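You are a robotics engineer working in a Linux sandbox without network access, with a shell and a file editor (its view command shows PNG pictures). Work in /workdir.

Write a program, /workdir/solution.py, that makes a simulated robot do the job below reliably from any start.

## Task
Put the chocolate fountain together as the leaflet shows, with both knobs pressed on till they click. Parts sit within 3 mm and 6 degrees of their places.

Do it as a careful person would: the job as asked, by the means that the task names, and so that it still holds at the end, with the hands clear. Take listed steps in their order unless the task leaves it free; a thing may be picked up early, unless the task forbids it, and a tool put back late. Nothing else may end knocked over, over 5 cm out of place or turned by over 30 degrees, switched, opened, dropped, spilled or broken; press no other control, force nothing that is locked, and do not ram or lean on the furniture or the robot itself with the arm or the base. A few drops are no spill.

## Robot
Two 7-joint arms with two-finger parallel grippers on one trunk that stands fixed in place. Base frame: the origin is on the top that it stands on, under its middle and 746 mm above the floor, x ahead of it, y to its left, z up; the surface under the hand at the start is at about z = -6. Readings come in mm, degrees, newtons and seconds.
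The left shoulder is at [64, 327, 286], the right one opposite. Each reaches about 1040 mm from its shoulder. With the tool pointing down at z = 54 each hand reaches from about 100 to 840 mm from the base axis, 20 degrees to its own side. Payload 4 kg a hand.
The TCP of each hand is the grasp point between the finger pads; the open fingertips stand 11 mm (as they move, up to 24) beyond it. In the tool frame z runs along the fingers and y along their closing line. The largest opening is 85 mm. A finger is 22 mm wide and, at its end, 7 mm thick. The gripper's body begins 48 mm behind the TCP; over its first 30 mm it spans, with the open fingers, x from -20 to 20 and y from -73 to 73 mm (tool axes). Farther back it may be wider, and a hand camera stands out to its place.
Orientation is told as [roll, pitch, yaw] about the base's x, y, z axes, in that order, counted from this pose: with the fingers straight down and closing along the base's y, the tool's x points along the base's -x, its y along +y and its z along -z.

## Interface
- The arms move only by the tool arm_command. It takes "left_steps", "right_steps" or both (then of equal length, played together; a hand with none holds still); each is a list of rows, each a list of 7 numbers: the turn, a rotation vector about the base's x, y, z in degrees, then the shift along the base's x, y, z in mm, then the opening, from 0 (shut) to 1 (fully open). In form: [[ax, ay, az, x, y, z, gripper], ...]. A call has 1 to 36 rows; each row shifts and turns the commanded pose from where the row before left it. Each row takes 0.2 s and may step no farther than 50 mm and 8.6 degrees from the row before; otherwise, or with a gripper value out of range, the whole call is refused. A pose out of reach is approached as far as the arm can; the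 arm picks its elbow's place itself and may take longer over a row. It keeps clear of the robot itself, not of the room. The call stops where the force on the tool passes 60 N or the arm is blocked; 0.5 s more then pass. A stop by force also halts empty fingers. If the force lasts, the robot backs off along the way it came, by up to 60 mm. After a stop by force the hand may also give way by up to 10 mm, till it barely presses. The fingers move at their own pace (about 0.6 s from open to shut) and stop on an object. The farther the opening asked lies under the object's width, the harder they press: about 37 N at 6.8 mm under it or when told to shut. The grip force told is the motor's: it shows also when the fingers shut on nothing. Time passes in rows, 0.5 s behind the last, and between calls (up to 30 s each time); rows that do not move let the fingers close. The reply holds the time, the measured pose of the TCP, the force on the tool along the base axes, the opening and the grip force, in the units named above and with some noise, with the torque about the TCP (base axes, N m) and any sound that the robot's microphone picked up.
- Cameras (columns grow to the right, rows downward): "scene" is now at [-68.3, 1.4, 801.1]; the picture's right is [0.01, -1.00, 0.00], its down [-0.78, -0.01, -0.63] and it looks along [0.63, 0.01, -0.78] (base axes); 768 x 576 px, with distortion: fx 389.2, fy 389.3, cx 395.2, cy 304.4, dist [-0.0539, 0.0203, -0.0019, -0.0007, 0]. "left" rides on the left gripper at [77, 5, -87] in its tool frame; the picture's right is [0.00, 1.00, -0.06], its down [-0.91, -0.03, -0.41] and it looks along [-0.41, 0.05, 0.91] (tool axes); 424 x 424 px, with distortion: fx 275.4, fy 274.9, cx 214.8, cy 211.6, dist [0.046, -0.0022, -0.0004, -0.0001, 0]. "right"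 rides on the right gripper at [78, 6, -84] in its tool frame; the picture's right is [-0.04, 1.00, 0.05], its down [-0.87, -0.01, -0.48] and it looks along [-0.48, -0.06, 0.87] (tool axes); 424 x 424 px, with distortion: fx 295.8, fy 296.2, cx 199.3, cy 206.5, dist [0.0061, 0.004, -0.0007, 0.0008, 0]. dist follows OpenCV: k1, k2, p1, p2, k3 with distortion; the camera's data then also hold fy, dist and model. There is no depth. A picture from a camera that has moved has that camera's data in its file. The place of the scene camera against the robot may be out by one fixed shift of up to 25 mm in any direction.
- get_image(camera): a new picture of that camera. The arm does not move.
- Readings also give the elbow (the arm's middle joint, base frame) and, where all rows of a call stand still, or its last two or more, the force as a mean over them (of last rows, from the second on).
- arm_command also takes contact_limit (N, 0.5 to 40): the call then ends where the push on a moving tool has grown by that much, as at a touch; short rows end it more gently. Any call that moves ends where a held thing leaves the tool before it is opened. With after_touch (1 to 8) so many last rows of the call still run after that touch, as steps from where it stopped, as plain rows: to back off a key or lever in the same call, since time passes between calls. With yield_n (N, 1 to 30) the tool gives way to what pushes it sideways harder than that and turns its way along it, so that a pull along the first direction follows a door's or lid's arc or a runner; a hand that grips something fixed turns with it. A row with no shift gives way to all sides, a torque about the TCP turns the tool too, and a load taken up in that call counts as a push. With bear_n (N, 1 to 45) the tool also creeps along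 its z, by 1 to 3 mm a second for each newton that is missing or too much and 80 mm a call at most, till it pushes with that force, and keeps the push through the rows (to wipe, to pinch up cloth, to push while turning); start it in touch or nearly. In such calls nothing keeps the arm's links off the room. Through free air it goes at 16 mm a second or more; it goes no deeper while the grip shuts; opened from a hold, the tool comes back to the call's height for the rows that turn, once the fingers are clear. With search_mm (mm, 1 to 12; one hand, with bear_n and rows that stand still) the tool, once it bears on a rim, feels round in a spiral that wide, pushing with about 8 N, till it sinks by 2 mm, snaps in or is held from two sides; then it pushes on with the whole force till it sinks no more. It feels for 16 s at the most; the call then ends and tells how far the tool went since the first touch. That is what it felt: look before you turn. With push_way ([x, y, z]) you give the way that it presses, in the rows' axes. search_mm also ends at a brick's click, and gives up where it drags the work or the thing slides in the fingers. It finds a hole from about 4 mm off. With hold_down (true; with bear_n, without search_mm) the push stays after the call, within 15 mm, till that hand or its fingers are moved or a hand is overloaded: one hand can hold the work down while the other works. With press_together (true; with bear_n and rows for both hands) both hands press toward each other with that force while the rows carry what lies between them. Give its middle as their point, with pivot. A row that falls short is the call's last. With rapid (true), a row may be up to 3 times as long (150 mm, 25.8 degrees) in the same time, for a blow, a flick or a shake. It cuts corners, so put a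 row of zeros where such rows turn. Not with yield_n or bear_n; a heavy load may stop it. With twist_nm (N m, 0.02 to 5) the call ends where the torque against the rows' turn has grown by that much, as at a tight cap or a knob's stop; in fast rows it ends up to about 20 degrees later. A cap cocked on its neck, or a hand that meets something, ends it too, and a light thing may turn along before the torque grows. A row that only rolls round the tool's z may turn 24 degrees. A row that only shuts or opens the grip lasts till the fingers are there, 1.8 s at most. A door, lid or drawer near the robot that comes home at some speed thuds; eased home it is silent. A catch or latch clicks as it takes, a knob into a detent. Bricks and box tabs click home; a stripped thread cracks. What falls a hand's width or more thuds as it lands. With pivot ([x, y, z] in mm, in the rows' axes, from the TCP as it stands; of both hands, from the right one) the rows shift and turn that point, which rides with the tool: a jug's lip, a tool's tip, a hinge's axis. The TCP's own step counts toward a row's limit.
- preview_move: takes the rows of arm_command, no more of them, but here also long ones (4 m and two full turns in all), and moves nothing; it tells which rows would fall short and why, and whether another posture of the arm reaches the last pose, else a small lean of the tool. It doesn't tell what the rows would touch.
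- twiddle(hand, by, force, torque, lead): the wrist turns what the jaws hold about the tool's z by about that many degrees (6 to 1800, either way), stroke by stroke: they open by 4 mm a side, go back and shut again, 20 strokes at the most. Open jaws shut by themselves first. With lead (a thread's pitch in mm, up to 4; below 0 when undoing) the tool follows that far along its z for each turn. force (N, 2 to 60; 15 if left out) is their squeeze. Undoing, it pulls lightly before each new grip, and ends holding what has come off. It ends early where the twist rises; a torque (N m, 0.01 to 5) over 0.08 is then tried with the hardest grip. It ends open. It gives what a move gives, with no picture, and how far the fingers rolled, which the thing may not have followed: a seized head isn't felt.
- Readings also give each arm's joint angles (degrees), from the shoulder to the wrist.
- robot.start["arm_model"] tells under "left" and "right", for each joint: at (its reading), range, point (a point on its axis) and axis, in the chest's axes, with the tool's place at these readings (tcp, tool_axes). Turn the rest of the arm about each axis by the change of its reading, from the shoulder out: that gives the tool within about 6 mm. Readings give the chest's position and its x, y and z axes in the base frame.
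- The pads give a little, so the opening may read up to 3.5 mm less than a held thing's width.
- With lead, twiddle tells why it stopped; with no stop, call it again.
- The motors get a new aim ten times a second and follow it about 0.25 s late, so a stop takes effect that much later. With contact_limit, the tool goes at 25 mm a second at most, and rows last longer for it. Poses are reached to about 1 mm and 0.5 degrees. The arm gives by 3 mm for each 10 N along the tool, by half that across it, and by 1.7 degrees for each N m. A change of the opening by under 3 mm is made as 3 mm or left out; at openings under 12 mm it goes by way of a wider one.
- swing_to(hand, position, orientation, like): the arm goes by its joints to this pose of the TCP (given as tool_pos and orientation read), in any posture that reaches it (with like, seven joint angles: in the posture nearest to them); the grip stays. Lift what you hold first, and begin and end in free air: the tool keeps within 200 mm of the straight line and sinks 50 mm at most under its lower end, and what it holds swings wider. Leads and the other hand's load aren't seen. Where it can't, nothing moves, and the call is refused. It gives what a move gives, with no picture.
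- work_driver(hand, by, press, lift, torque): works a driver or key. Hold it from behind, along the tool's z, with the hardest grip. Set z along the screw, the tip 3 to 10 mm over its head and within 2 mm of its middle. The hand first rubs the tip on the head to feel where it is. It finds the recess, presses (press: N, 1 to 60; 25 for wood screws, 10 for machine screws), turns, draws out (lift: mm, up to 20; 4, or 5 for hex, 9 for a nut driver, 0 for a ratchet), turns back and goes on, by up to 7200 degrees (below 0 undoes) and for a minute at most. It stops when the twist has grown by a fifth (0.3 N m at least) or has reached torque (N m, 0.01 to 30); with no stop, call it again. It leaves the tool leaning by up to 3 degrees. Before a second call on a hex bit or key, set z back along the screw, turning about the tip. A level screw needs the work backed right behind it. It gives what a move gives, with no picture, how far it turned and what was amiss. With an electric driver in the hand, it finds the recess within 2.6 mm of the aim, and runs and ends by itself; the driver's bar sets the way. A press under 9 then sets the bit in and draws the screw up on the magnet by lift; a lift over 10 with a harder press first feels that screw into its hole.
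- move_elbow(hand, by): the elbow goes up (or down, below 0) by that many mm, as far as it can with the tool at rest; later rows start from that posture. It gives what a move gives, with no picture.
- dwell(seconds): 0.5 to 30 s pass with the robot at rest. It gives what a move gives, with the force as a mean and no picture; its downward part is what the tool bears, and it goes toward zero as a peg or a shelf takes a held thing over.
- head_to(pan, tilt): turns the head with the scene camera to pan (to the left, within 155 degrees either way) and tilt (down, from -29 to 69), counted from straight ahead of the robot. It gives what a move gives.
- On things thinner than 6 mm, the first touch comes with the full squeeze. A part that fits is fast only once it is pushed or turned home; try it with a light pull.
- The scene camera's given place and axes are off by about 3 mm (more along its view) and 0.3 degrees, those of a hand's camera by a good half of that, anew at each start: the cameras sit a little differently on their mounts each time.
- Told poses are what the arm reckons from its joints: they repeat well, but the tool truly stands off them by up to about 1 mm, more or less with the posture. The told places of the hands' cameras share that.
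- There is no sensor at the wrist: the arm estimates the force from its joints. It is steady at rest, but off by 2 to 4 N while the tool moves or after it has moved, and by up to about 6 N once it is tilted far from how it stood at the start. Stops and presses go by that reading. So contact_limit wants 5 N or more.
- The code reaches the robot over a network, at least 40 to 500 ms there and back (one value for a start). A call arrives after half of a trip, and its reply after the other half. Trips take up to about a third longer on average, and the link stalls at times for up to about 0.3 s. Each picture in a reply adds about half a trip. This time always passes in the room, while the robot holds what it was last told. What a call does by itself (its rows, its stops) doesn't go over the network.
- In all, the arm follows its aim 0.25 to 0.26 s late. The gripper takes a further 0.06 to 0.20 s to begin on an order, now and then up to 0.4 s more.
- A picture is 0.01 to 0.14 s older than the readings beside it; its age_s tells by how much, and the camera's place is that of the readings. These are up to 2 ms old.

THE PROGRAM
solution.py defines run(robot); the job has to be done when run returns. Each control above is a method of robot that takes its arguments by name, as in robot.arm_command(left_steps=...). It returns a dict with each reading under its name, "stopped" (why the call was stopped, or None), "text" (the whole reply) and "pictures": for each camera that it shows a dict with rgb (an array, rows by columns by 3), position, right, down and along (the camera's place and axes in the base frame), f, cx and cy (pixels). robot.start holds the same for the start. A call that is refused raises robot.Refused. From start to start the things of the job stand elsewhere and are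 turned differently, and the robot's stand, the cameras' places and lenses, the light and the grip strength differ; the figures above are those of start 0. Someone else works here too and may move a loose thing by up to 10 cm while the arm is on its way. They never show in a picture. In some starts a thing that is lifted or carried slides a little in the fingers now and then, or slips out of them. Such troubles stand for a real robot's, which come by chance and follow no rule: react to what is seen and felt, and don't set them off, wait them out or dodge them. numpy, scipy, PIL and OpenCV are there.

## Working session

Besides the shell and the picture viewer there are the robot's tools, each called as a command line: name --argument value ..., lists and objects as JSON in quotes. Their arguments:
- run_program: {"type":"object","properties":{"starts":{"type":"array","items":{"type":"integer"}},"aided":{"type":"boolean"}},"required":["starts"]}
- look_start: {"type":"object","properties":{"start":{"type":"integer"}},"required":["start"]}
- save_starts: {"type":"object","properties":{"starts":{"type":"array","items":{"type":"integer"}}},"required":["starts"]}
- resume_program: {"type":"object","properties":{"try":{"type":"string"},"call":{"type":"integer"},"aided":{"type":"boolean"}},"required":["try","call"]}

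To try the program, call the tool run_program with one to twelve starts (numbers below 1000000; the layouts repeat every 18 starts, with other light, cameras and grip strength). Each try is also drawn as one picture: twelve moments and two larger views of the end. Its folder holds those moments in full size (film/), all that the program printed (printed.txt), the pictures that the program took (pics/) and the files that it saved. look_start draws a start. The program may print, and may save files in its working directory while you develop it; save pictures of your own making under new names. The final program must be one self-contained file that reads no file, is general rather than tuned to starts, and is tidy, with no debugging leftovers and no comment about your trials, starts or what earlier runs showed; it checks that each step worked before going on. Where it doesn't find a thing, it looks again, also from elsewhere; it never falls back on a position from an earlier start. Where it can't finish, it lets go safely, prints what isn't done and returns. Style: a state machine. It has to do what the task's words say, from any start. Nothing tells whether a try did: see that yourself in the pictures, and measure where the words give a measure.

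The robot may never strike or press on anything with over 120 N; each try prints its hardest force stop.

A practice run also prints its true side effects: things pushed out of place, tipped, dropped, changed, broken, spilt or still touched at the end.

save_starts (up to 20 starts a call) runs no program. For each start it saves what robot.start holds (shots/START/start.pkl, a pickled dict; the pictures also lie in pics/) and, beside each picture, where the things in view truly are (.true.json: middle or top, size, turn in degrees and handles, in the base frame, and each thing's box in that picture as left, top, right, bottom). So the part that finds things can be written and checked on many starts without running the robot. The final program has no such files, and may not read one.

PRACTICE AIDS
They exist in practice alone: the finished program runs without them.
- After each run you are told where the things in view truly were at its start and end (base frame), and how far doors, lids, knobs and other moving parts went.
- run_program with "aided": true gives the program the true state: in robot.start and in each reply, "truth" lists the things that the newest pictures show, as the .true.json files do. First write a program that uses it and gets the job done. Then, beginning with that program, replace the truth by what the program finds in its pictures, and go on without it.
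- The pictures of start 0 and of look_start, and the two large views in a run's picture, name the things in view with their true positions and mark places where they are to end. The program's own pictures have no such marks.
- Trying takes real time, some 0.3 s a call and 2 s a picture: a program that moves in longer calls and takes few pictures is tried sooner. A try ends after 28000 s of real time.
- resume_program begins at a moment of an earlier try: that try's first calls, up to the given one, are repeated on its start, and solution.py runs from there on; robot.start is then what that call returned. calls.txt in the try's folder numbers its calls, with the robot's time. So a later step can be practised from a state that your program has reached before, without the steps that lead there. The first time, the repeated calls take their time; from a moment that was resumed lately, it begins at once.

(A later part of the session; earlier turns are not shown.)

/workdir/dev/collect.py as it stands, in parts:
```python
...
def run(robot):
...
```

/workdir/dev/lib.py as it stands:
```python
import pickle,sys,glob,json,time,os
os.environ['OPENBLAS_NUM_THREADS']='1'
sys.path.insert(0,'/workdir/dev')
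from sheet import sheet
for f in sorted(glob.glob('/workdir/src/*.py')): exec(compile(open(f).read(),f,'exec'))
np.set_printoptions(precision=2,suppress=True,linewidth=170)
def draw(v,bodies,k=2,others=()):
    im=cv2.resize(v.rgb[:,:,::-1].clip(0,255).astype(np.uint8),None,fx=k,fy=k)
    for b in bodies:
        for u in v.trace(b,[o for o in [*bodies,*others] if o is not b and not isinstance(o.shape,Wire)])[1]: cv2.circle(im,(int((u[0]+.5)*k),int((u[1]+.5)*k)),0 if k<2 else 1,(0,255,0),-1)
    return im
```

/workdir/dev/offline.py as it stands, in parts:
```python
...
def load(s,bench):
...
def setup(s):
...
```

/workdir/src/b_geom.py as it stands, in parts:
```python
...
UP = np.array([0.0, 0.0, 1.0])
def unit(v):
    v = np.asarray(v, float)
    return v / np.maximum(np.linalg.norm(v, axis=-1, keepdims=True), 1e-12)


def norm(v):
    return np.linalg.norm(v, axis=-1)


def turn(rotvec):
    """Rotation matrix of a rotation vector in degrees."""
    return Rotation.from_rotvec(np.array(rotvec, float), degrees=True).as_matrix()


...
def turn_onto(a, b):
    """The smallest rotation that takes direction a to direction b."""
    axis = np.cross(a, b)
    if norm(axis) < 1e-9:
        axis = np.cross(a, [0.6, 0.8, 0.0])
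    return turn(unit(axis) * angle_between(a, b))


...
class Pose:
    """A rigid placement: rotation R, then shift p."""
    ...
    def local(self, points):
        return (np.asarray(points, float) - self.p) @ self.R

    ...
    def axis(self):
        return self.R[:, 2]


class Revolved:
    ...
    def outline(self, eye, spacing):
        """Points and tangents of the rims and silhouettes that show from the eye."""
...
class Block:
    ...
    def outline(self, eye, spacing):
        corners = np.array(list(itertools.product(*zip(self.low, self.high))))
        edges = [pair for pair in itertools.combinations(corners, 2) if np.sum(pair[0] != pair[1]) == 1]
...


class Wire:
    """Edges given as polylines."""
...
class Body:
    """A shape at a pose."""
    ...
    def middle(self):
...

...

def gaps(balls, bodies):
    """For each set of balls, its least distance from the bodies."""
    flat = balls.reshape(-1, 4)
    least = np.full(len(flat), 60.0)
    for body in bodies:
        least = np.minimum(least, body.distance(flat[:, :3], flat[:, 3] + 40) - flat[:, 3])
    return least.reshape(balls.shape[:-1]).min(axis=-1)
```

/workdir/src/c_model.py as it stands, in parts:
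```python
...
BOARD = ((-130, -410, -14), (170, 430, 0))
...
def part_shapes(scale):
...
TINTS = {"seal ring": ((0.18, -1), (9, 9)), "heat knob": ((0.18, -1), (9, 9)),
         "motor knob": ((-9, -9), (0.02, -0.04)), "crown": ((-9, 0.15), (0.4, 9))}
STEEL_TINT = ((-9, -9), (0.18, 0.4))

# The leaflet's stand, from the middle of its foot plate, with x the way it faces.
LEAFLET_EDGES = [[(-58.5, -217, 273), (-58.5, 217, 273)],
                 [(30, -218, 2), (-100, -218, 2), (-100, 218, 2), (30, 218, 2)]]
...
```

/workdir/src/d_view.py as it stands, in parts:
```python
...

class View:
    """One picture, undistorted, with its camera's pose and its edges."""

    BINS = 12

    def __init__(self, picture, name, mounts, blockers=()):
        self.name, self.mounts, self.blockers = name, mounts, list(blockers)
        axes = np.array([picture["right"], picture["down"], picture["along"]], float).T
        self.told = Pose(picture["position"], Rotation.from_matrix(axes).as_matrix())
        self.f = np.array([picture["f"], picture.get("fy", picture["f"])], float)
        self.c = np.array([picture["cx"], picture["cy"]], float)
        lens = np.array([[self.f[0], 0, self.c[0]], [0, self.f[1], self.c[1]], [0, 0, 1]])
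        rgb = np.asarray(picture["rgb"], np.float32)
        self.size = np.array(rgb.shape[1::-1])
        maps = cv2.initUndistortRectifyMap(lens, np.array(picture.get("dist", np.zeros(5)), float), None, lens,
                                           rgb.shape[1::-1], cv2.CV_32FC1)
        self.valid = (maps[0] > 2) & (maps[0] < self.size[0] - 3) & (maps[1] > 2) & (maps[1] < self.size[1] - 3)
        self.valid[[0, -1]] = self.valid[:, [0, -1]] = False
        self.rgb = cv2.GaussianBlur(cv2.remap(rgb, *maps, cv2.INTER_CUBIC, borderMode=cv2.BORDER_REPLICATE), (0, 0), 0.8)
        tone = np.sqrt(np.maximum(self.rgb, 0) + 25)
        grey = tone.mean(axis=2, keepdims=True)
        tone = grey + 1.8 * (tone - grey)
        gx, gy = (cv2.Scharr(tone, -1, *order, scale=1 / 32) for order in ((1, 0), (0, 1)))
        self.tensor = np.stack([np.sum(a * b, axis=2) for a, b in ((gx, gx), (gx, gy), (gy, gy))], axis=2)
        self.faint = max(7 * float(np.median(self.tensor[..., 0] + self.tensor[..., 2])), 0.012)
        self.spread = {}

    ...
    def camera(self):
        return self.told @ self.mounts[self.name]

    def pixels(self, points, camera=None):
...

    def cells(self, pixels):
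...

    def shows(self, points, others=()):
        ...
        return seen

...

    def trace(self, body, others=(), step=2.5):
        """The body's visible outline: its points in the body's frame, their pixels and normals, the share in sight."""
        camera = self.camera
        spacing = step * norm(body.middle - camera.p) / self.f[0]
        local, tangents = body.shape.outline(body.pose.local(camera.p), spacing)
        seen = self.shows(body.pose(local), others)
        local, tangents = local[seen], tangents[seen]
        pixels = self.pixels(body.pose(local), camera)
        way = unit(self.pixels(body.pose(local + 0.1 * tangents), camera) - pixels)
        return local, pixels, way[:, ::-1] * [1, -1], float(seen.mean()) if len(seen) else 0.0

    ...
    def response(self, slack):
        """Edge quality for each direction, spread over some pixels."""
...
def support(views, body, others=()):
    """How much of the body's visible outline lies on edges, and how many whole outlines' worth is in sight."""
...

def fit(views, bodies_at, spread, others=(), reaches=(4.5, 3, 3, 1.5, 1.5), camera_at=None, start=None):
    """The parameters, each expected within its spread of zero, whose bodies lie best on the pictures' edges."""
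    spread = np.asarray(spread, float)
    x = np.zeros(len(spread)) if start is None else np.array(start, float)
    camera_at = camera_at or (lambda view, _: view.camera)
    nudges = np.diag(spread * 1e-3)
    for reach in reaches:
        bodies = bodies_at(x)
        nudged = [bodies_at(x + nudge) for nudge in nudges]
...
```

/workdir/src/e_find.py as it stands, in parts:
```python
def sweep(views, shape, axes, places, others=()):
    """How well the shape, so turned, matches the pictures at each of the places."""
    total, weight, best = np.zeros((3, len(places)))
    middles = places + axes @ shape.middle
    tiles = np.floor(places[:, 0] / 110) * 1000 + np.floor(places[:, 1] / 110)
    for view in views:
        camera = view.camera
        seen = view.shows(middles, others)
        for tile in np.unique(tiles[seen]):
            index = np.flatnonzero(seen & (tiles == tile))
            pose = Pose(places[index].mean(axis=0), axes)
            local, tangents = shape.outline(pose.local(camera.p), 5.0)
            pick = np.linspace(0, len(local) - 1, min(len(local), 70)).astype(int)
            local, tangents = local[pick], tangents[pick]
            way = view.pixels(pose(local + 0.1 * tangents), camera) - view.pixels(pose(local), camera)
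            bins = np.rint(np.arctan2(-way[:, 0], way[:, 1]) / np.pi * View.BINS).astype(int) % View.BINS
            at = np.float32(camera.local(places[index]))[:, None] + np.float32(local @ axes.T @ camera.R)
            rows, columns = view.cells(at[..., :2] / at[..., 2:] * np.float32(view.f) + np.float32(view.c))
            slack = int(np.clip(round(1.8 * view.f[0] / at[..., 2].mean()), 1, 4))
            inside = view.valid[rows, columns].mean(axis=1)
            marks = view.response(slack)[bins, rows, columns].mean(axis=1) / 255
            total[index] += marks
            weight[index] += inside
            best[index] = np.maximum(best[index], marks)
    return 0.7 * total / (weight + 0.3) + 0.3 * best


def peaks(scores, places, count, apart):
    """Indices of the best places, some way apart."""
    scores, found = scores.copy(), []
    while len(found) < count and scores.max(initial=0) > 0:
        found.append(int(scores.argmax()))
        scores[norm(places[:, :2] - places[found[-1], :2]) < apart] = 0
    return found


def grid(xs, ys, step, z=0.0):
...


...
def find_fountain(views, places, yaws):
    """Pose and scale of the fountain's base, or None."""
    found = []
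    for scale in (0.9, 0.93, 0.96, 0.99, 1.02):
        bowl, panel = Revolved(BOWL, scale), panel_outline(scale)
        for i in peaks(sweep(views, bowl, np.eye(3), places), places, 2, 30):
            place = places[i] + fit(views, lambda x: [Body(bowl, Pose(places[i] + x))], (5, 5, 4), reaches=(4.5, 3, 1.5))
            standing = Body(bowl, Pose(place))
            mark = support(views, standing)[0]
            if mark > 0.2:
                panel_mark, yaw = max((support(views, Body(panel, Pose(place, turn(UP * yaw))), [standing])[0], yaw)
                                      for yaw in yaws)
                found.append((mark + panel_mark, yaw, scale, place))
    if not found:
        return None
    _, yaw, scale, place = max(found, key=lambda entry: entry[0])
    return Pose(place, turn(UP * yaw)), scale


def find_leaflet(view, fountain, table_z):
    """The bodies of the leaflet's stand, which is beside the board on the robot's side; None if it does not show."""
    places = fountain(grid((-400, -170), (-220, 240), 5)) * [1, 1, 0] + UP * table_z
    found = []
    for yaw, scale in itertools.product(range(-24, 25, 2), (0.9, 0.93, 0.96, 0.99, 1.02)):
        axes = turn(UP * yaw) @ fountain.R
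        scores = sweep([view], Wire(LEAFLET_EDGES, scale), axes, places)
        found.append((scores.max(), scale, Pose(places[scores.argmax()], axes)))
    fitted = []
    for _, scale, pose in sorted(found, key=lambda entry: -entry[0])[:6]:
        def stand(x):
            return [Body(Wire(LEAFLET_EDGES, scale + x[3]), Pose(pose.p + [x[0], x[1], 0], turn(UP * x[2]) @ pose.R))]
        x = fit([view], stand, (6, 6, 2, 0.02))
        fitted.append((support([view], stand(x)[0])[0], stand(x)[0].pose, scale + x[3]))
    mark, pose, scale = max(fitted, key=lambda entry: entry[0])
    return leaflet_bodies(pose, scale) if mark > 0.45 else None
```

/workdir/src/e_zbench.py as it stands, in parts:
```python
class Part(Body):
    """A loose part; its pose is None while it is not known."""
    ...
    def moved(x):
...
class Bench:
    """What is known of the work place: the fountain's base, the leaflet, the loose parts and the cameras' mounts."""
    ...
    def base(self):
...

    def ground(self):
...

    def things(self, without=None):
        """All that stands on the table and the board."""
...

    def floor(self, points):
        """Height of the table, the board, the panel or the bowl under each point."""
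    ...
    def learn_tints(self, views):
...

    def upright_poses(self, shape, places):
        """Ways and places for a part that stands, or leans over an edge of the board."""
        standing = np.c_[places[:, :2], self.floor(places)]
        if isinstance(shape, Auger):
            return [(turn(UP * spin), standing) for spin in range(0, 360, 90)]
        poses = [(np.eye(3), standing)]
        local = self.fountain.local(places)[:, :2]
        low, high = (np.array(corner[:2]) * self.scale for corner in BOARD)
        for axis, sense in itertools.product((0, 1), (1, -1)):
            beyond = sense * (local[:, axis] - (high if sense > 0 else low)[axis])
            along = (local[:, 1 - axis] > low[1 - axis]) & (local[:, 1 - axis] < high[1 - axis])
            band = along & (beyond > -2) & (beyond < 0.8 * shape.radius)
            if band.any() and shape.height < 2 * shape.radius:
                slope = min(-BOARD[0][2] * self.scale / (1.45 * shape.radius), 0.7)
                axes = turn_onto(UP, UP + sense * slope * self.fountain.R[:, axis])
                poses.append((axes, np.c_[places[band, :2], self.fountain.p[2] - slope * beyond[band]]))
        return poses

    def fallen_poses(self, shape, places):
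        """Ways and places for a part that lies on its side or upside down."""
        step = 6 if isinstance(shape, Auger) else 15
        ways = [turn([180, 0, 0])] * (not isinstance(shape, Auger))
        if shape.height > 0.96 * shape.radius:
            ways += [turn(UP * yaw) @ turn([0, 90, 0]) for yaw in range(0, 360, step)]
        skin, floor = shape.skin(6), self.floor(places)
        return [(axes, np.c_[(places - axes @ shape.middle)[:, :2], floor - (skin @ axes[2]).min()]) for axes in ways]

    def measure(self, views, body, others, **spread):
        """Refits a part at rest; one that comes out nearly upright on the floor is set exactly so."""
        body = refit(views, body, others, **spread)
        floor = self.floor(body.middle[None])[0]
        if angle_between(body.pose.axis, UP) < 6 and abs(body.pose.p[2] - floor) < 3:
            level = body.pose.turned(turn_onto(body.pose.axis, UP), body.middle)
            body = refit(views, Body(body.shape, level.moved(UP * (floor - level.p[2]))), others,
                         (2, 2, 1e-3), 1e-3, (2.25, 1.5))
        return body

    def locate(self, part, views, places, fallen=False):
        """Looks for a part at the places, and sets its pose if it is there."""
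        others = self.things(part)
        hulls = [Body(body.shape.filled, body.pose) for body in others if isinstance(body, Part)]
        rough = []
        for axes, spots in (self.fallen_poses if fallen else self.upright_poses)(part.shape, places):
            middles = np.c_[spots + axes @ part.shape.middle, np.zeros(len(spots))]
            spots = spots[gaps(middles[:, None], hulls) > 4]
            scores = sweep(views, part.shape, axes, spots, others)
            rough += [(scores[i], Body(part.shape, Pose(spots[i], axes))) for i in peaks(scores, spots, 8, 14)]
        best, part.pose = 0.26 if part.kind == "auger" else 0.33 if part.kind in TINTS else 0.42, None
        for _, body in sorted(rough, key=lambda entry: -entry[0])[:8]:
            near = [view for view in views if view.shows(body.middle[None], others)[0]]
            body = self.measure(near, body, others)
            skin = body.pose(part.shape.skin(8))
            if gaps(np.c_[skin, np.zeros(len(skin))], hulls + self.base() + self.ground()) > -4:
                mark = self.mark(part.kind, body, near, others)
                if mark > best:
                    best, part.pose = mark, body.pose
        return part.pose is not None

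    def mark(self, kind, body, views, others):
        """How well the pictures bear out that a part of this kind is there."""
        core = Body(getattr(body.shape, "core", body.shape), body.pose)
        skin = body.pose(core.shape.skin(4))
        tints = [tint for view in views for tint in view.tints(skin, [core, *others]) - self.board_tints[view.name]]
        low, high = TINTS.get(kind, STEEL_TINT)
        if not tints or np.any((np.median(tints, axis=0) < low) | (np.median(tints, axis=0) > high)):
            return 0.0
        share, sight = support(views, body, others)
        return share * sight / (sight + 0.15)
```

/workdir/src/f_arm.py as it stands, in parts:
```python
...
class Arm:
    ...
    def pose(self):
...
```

View /workdir/pics/a.png

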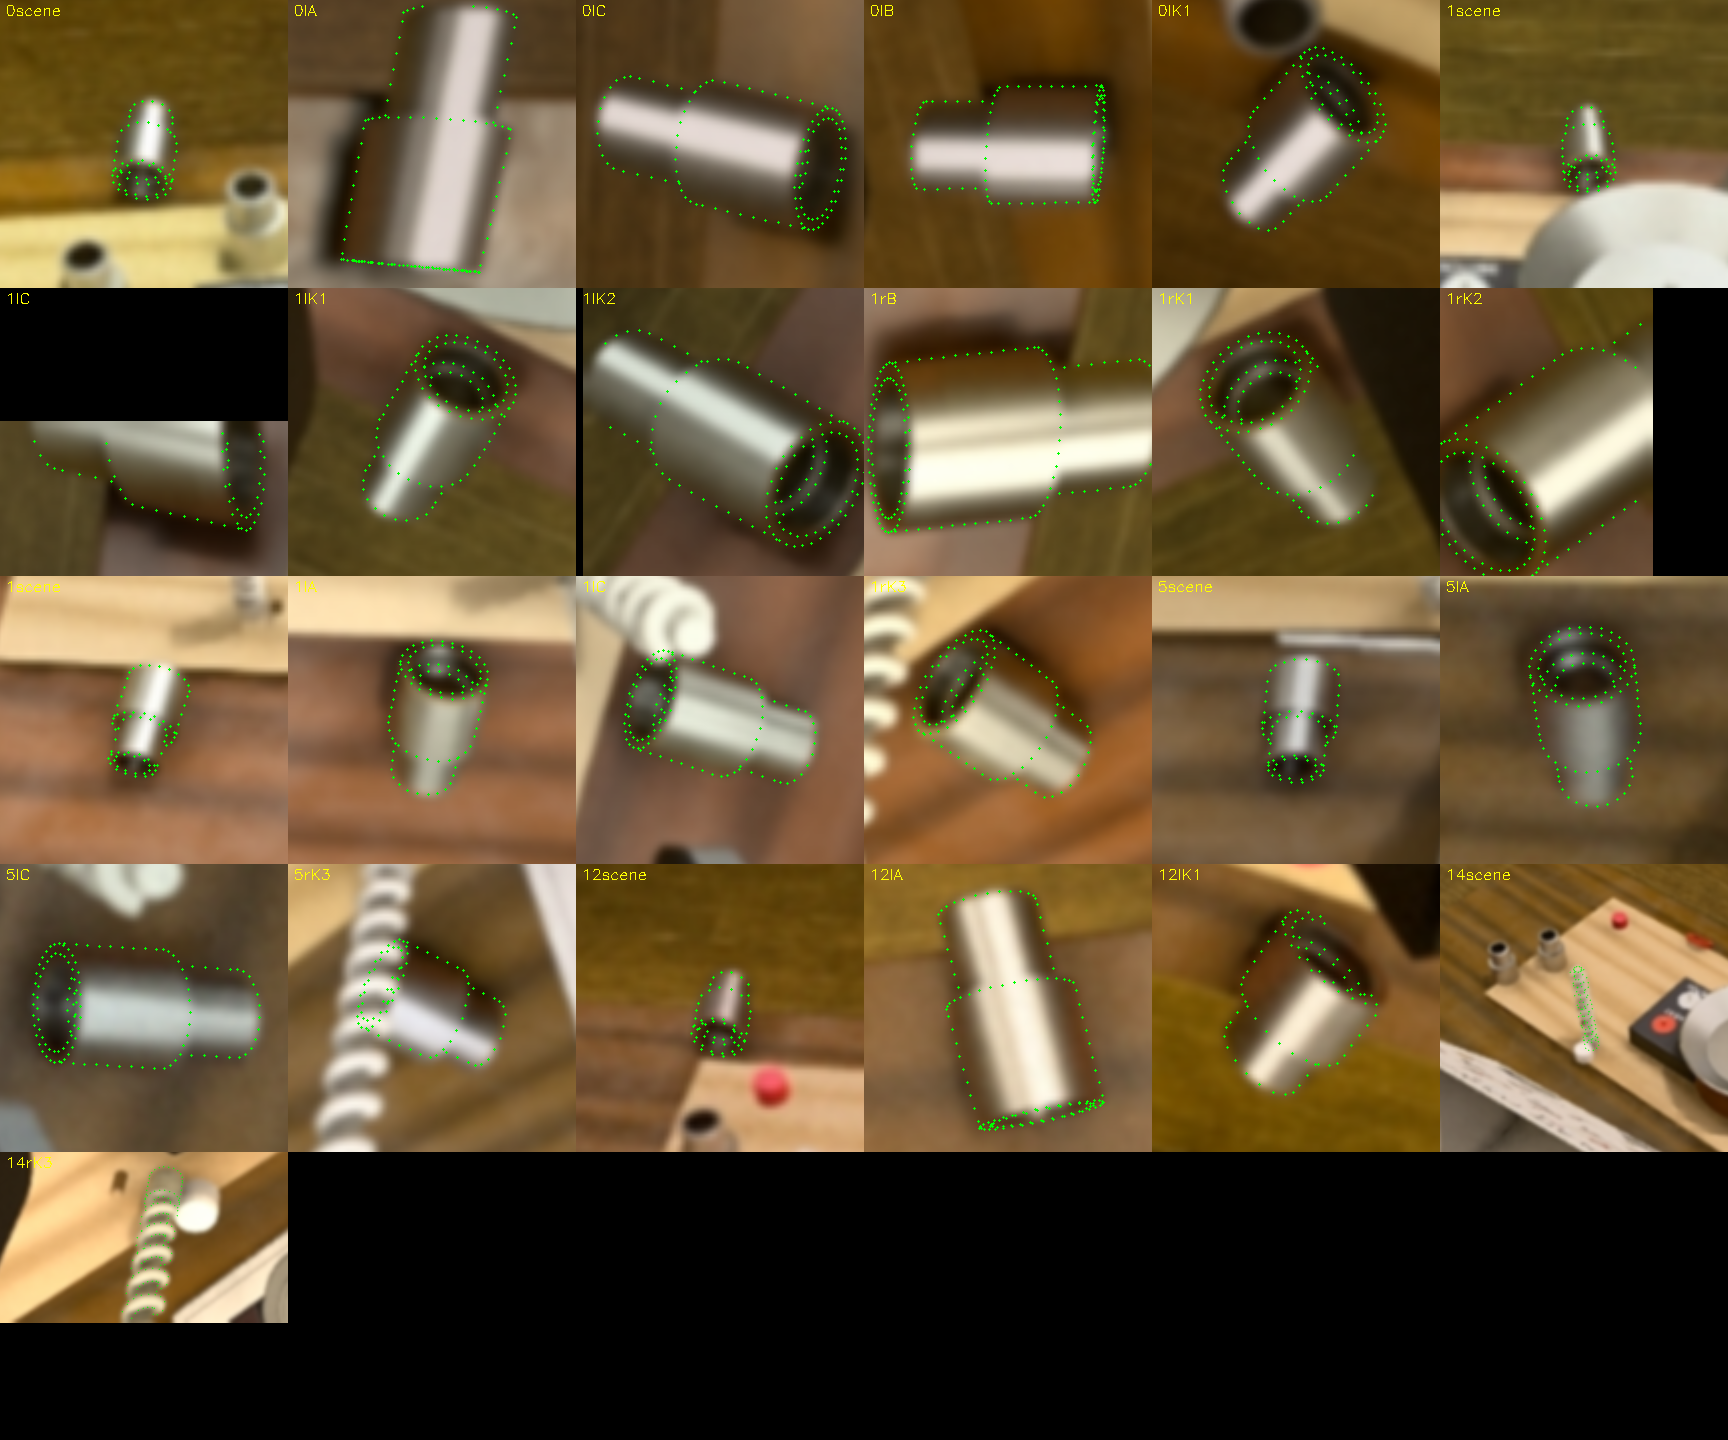

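```bash
cd /workdir; df -h . /tmp | cat; free -g | head -2; python3 - <<'E'
p='src/d_view.py'; s=open(p).read()
s=s.replace('''class View:
''','''def camera_pose(picture):
    axes = np.array([picture["right"], picture["down"], picture["along"]], float).T
    return Pose(picture["position"], Rotation.from_matrix(axes).as_matrix())


class View:
''')
s=s.replace('''        axes = np.array([picture["right"], picture["down"], picture["along"]], float).T
        self.told = Pose(picture["position"], Rotation.from_matrix(axes).as_matrix())
''','''        self.told, self.shift = camera_pose(picture), np.zeros(3)
''')
s=s.replace("return self.told @ self.mounts[self.name]","return (self.told @ self.mounts[self.name]).moved(self.shift)")
s=s.replace('''    def trace(self''','''    def brightness(self, points):
        return np.log(np.maximum(self.rgb[self.cells(self.pixels(points))], 0) + 10).mean(axis=-1)

    @functools.cached_property
    def striking(self):
        """Where the picture differs from its wider surroundings."""
        small = cv2.resize(np.uint8(self.rgb.clip(0, 255)), None, fx=0.25, fy=0.25, interpolation=cv2.INTER_AREA)
        surroundings = cv2.resize(cv2.medianBlur(small, 25), tuple(self.size))
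        difference = norm(np.log((np.maximum(self.rgb, 0) + 20) / (surroundings + 20.0)))
        return cv2.dilate(np.uint8(difference > 0.25), np.ones((13, 13))) > 0

    def trace(self''')
s=s.replace('''def fit(views''','''def gleam(views, tube, others):
    """The share of a lying tube's length along which it shows the bright streak of polished steel."""
    along = np.linspace(0.06, 0.94, 9)
    centres = tube.pose(along[:, None] * tube.shape.height * UP)
    radii = tube.shape.radius * np.where(along < 0.58, 1, 0.74)
    found = [[False]]
    for view in views:
        side = unit(np.cross(tube.pose.axis, view.camera.p - tube.middle))
        light = view.brightness(centres + np.linspace(-0.9, 0.9, 9)[:, None, None] * radii[:, None] * side)
        found.append((light.max(axis=0) > light[[0, -1]].max(axis=0) + 0.25)[view.shows(centres, others)])
    return np.concatenate(found).mean()


def fit(views''')
open(p,'w').write(s)
p='src/e_zbench.py'; s=open(p).read()
s=s.replace('''        share, sight = support(views, body, others)
''','''        share, sight = support(views, body, others)
        if kind == "tube" and abs(body.pose.axis[2]) < 0.6:
            share = 0.8 * share + 0.32 * gleam(views, body, others)
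''')
s=s.replace('''        rough = []
        for axes, spots''','''        if fallen:
            spots = np.c_[places[:, :2], self.floor(places) + min(part.shape.radius, part.shape.height / 2)]
            votes = sum(view.shows(spots, others) * (view.striking[view.cells(view.pixels(spots))] - 0.5) for view in views)
            places = places[votes > 0]
        rough = []
        for axes, spots''')
s=s.replace("spots = spots[gaps(middles[:, None], hulls) > 4]","spots = spots[gaps(middles[:, None], hulls + self.base()) > 2]")
open(p,'w').write(s)
E
(python3 /tmp/t3.py 0 1 3 5 8 > /tmp/o1 2>&1 &  python3 /tmp/t3.py 12 15 16 17 9 > /tmp/o2 2>&1; wait); cat /tmp/o1 /tmp/o2 | sed 's/lar.*hea/ /'
```

```text
Filesystem      Size  Used Avail Use% Mounted on
/dev/vda        252G  1.8G   80G   3% /
/dev/vda        252G  1.8G   80G   3% /
               total        used        free      shared  buff/cache   available
Mem:               3           0           3           0           0           3
0 66s   0.75/0.34 | mot 0.58/0.16 | F:tub 0.52/0.38
1 87s   0.68/0.23 | mot 0.60/0.29 | F:tub 0.58/0.17 | F:tub 0.00/0.26 none
3 63s   0.70/0.28 | mot 0.61/0.24 | F:tub 0.54/0.20
5 58s   0.69/0.32 | mot 0.66/0.35 | F:tub 0.00/0.25 none
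8 29s   0.72/0.23 | mot 0.58/0.55
12 55s   0.61/0.22 | mot 0.57/0.46 | F:tub 0.53/0.28
15 60s   0.62/0.25 | mot 0.65/0.47 | F:tub 0.53/0.22
16 53s   0.75/0.23 | mot 0.69/0.21 | F:tub 0.56/0.25
17 57s   0.72/0.23 | mot 0.66/0.00 | F:tub 0.60/0.44
9 32s   0.69/0.22 | mot 0.56/0.49
```

```bash
cd /workdir; cat > /tmp/t1.py <<'E'
exec(open('/workdir/dev/offline.py').read())
om=Bench.mark; L=[]
def mk(self,k,b,v,o):
    m=om(self,k,b,v,o); L.append((m,b,len(v))); return m
Bench.mark=mk
import cProfile
for s,k,fallen in ((8,'motor knob',0),(9,'motor knob',0),(12,'motor knob',0),(5,'tube',1),(17,'tube',1)):
    bench,V,T,arms=setup(s); views=list(V.values()); sh=part_shapes(bench.scale); bench.learn_tints(views)
    for kind,pose in pickle.load(open(f'/tmp/parts{s}.pkl','rb')):
        p=Part(kind,sh[kind]); p.pose=pose; bench.parts.append(p)
    part=[p for p in bench.parts if p.kind==k][-1]; L.clear()
    places=bench.at(grid((-230,280),(-500,520),3.5))
    if s==5: cProfile.run('bench.locate(part,views,places,fallen)','/tmp/prof')
    else: bench.locate(part,views,places,fallen)
    print(s,[(round(m,2),bench.fountain.local(b.middle).round(),n) for m,b,n in L])
import pstats; pstats.Stats('/tmp/prof').sort_stats('cumtime').print_stats(10)
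E
python3 /tmp/t1.py | sed 's/np.float64//g; s/array//g'
```

```text
8 [((0.58), ([-100.,  376.,    9.]), 4), ((0.55), ([ 191., -323.,   -5.]), 1), (0.0, ([ 94., 366.,   9.]), 4), (0.0, ([-23., 129.,  46.]), 8), ((0.17), ([ 25., 131.,  47.]), 10)]
9 [((0.57), ([ 39., 298.,   9.]), 5), ((0.49), ([ 198., -224.,   -5.]), 1), (0.0, ([-24., 135.,  50.]), 11), ((0.24), ([ 177., -225.,   -5.]), 1), ((0.16), ([ 50., 114.,  48.]), 10)]
12 [((0.58), ([140., 163.,   8.]), 8), ((0.46), ([ 172., -185.,   -5.]), 1), (0.0, ([-23., 129.,  49.]), 8), ((0.2), ([ 24., 128.,  47.]), 9), (0.0, ([  21., -395.,   -5.]), 1)]
5 [((0.23), ([ 27., 127.,  56.]), 10), ((0.22), ([ 37., 124.,  58.]), 10), ((0.19), ([-145.,  215.,    6.]), 4), ((0.22), ([ 19., 120.,  56.]), 10), ((0.15), ([ 80., 276.,  28.]), 5), ((0.21), ([ 30., 126.,  55.]), 10), ((0.24), ([-38., 127.,  57.]), 10)]
17 [((0.6), ([214., 171.,   7.]), 5), ((0.24), ([ 32., 134.,  57.]), 8), ((0.18), ([ 31., 114.,  56.]), 9), ((0.54), ([214., 173.,   6.]), 5), ((0.25), ([ 28., 130.,  54.]), 8), ((0.44), ([189., 169.,   7.]), 5), ((0.42), ([190., 168.,   7.]), 5)]
Mon Jan  4 18:02:20 2027    /tmp/prof

         4257728 function calls in 36.774 seconds

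   Ordered by: cumulative time
   List reduced from 219 to 10 due to restriction <10>

   ncalls  tottime  percall  cumtime  percall filename:lineno(function)
        1    0.000    0.000   36.774   36.774 {built-in method builtins.exec}
        1    0.000    0.000   36.774   36.774 <string>:1(<module>)
        1    0.013    0.013   36.774   36.774 /workdir/src/e_zbench.py:113(locate)
       25    9.998    0.400   33.690    1.348 /workdir/src/e_find.py:1(sweep)
      924    0.155    0.000   16.781    0.018 /workdir/src/d_view.py:46(shows)
    32915    2.729    0.000   16.285    0.000 /workdir/src/b_geom.py:227(hides)
   283685    8.379    0.000    8.379    0.000 {method 'reduce' of 'numpy.ufunc' objects}
    14271    4.442    0.000    8.023    0.001 /workdir/src/b_geom.py:104(hides)
    47625    1.480    0.000    6.940    0.000 /workdir/src/b_geom.py:6(unit)
```

```bash
cd /workdir; python3 - <<'E'
p='src/e_find.py'; s=open(p).read()
a=s.index('def sweep('); b=s.index('def peaks(')
s='''def sweep(views, shape, ways, middles, others=()):
    """How well the shape matches the pictures, for each way it may be turned and each place of its middle."""
    total, weight, best = np.zeros((3, len(ways), len(middles)))
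    tiles = np.floor(middles[:, 0] / 110) * 1000 + np.floor(middles[:, 1] / 110)
    for view in views:
        camera = view.camera
        seen = view.shows(middles, others)
        for tile, (i, axes) in itertools.product(np.unique(tiles[seen]), enumerate(ways)):
            index = np.flatnonzero(seen & (tiles == tile))
            pose = centred(shape, middles[index].mean(axis=0), axes).pose
            local, tangents = shape.outline(pose.local(camera.p), 5.0)
            pick = np.linspace(0, len(local) - 1, min(len(local), 70)).astype(int)
            local, tangents = local[pick], tangents[pick]
            way = view.pixels(pose(local + 0.1 * tangents), camera) - view.pixels(pose(local), camera)
            bins = np.rint(np.arctan2(-way[:, 0], way[:, 1]) / np.pi * View.BINS).astype(int) % View.BINS
            offsets = (local - shape.middle) @ axes.T @ camera.R
            at = np.float32(camera.local(middles[index]))[:, None] + np.float32(offsets)
            rows, columns = view.cells(at[..., :2] / at[..., 2:] * np.float32(view.f) + np.float32(view.c))
            slack = int(np.clip(round(1.8 * view.f[0] / at[..., 2].mean()), 1, 4))
            marks = view.response(slack)[bins, rows, columns].mean(axis=1) / 255
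            total[i, index] += marks
            weight[i, index] += view.valid[rows, columns].mean(axis=1)
            best[i, index] = np.maximum(best[i, index], marks)
    return 0.7 * total / (weight + 0.3) + 0.3 * best


def centred(shape, middle, axes):
    return Body(shape, Pose(middle - axes @ shape.middle, axes))


'''+s[b:]
s=s.replace("sweep(views, bowl, np.eye(3), places), places","sweep(views, bowl, [np.eye(3)], places + bowl.middle)[0], places")
s=s.replace('''        scores = sweep([view], Wire(LEAFLET_EDGES, scale), axes, places)
''','''        edges = Wire(LEAFLET_EDGES, scale)
        scores = sweep([view], edges, [axes], places + axes @ edges.middle)[0]
''')
open(p,'w').write(s)
p='src/e_zbench.py'; s=open(p).read()
a=s.index('    def upright_poses('); b=s.index('    def measure(')
s=s[:a]+'''    def upright_poses(self, shape, places):
        """Ways and middles for a part that stands, or leans over an edge of the board."""
        standing = np.c_[places[:, :2], self.floor(places)] + shape.middle
        if isinstance(shape, Auger):
            return [([turn(UP * spin) for spin in range(0, 360, 90)], standing)]
        poses = [([np.eye(3)], standing)]
        local = self.fountain.local(places)[:, :2]
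        low, high = (np.array(corner[:2]) * self.scale for corner in BOARD)
        for axis, sense in itertools.product((0, 1), (1, -1)):
            beyond = sense * (local[:, axis] - (high if sense > 0 else low)[axis])
            along = (local[:, 1 - axis] > low[1 - axis]) & (local[:, 1 - axis] < high[1 - axis])
            band = along & (beyond > -2) & (beyond < 0.8 * shape.radius)
            if band.any() and shape.height < 2 * shape.radius:
                slope = min(-BOARD[0][2] * self.scale / (1.45 * shape.radius), 0.7)
                axes = turn_onto(UP, UP + sense * slope * self.fountain.R[:, axis])
                feet = np.c_[places[band, :2], self.fountain.p[2] - slope * beyond[band]]
                poses.append(([axes], feet + axes @ shape.middle))
        return poses

    def fallen_poses(self, shape, places):
        """Ways and middles for a part that lies on its side or upside down."""
        spots = np.c_[places[:, :2], self.floor(places)]
        step = 6 if isinstance(shape, Auger) else 15
        poses = [] if isinstance(shape, Auger) else [([turn([180, 0, 0])], spots + shape.middle)]
        if shape.height > 0.96 * shape.radius:
            poses.append(([turn(UP * yaw) @ turn([0, 90, 0]) for yaw in range(0, 360, step)], spots + UP * shape.radius))
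        return poses

'''+s[b:]
a=s.index('    def locate(')
s=s[:a]+'''    def locate(self, part, views, places, fallen=False):
        """Looks for a part at the places, and sets its pose if it is there."""
        others = [Body(body.shape.filled, body.pose) if isinstance(body, Part) else body for body in self.things(part)]
        if fallen:
            spots = np.c_[places[:, :2], self.floor(places) + min(part.shape.radius, part.shape.height / 2)]
            votes = [view.shows(spots, others) * (view.striking[view.cells(view.pixels(spots))] - 0.5) for view in views]
            places = places[np.sum(votes, axis=0) > 0]
        rough = []
        for ways, middles in (self.fallen_poses if fallen else self.upright_poses)(part.shape, places):
            middles = middles[gaps(as_balls(middles)[:, None], others) > 2]
            for axes, scores in zip(ways, sweep(views, part.shape, ways, middles, others)):
                for i in peaks(scores, middles, 8, 14):
                    body = centred(part.shape, middles[i], axes)
                    rough.append((scores[i] + 0.32 * gleam(part.kind, body, views, others), body))
        best, part.pose, tried = LEAST_MARK.get(part.kind, 0.42), None, []
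        for _, body in sorted(rough, key=lambda entry: -entry[0]):
            if len(tried) < 10 and sum(norm(body.middle - middle) < 30 for middle in tried) < 4:
                tried.append(body.middle)
                near = [view for view in views if view.shows(body.middle[None], others)[0]]
                body = self.measure(near, body, others)
                mark = self.mark(part.kind, body, near, others)
                if mark > best and gaps(as_balls(body.pose(part.shape.skin(8))), others + self.ground()) > -4:
                    best, part.pose = mark, body.pose
        return part.pose is not None

    def mark(self, kind, body, views, others):
        """How well the pictures bear out that a part of this kind is there."""
        core = Body(getattr(body.shape, "core", body.shape), body.pose)
        skin = body.pose(core.shape.skin(4))
        tints = [tint for view in views for tint in view.tints(skin, [core, *others]) - self.board_tints[view.name]]
        low, high = TINTS.get(kind, STEEL_TINT)
        if not tints or np.any((np.median(tints, axis=0) < low) | (np.median(tints, axis=0) > high)):
            return 0.0
        share, sight = support(views, body, others)
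        return (share + 0.22 * gleam(kind, body, views, others)) * sight / (sight + 0.15)


'''
open(p,'w').write(s)
p='src/d_view.py'; s=open(p).read()
s=s.replace('''def gleam(views, tube, others):
    """The share of a lying tube's length along which it shows the bright streak of polished steel."""
''','''def gleam(kind, tube, views, others):
    """The share of a lying tube's length along which it shows the bright streak of polished steel."""
    if kind != "tube" or abs(tube.pose.axis[2]) > 0.6:
        return 0.0
''')
open(p,'w').write(s)
p='src/b_geom.py'; s=open(p).read()
s=s.replace('''def gaps(''','''def as_balls(points, radius=0.0):
    return np.concatenate([points, np.full(points.shape[:-1] + (1,), radius)], axis=-1)


def gaps(''')
s=s.replace('''    return v / np.maximum(np.linalg.norm(v, axis=-1, keepdims=True), 1e-12)''','''    return v / np.maximum(norm(v), 1e-12)[..., None]''')
s=s.replace('''    return np.linalg.norm(v, axis=-1)''','''    return np.sqrt(np.einsum("...i,...i", v, v))''')
open(p,'w').write(s)
p='src/c_model.py'; s=open(p).read()
s=s.replace('''STEEL_TINT = ((-9, -9), (0.18, 0.4))
''','''STEEL_TINT = ((-9, -9), (0.18, 0.4))
LEAST_MARK = {"auger": 0.27, "seal ring": 0.3, "heat knob": 0.38, "tube": 0.38, "large tier": 0.5, "medium tier": 0.47}
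''')
open(p,'w').write(s)
E
(python3 /tmp/t3.py 0 1 3 5 8 > /tmp/o1 2>&1 &  python3 /tmp/t3.py 12 15 16 17 9 > /tmp/o2 2>&1; wait); cat /tmp/o1 /tmp/o2 | sed 's/lar.*hea/ /'
```

```text
0 52s   0.75/0.35 | mot 0.58/0.16 | F:tub 0.50/0.38
1 68s   0.68/0.37 | mot 0.60/0.26 | F:tub 0.59/0.39 | F:tub 0.48/0.26
3 54s   0.70/0.29 | mot 0.61/0.24 | F:tub 0.53/0.36
5 51s   0.69/0.16 | mot 0.66/0.24 | F:tub 0.42/0.28
8 31s   0.72/0.23 | mot 0.58/0.19
12 45s   0.61/0.22 | mot 0.57/0.24 | F:tub 0.53/0.34
15 49s   0.62/0.25 | mot 0.65/0.20 | F:tub 0.52/0.36
16 44s   0.75/0.23 | mot 0.69/0.21 | F:tub 0.56/0.26
17 48s   0.72/0.23 | mot 0.67/0.25 | F:tub 0.60/0.33
9 34s   0.69/0.39 | mot 0.56/0.19
```

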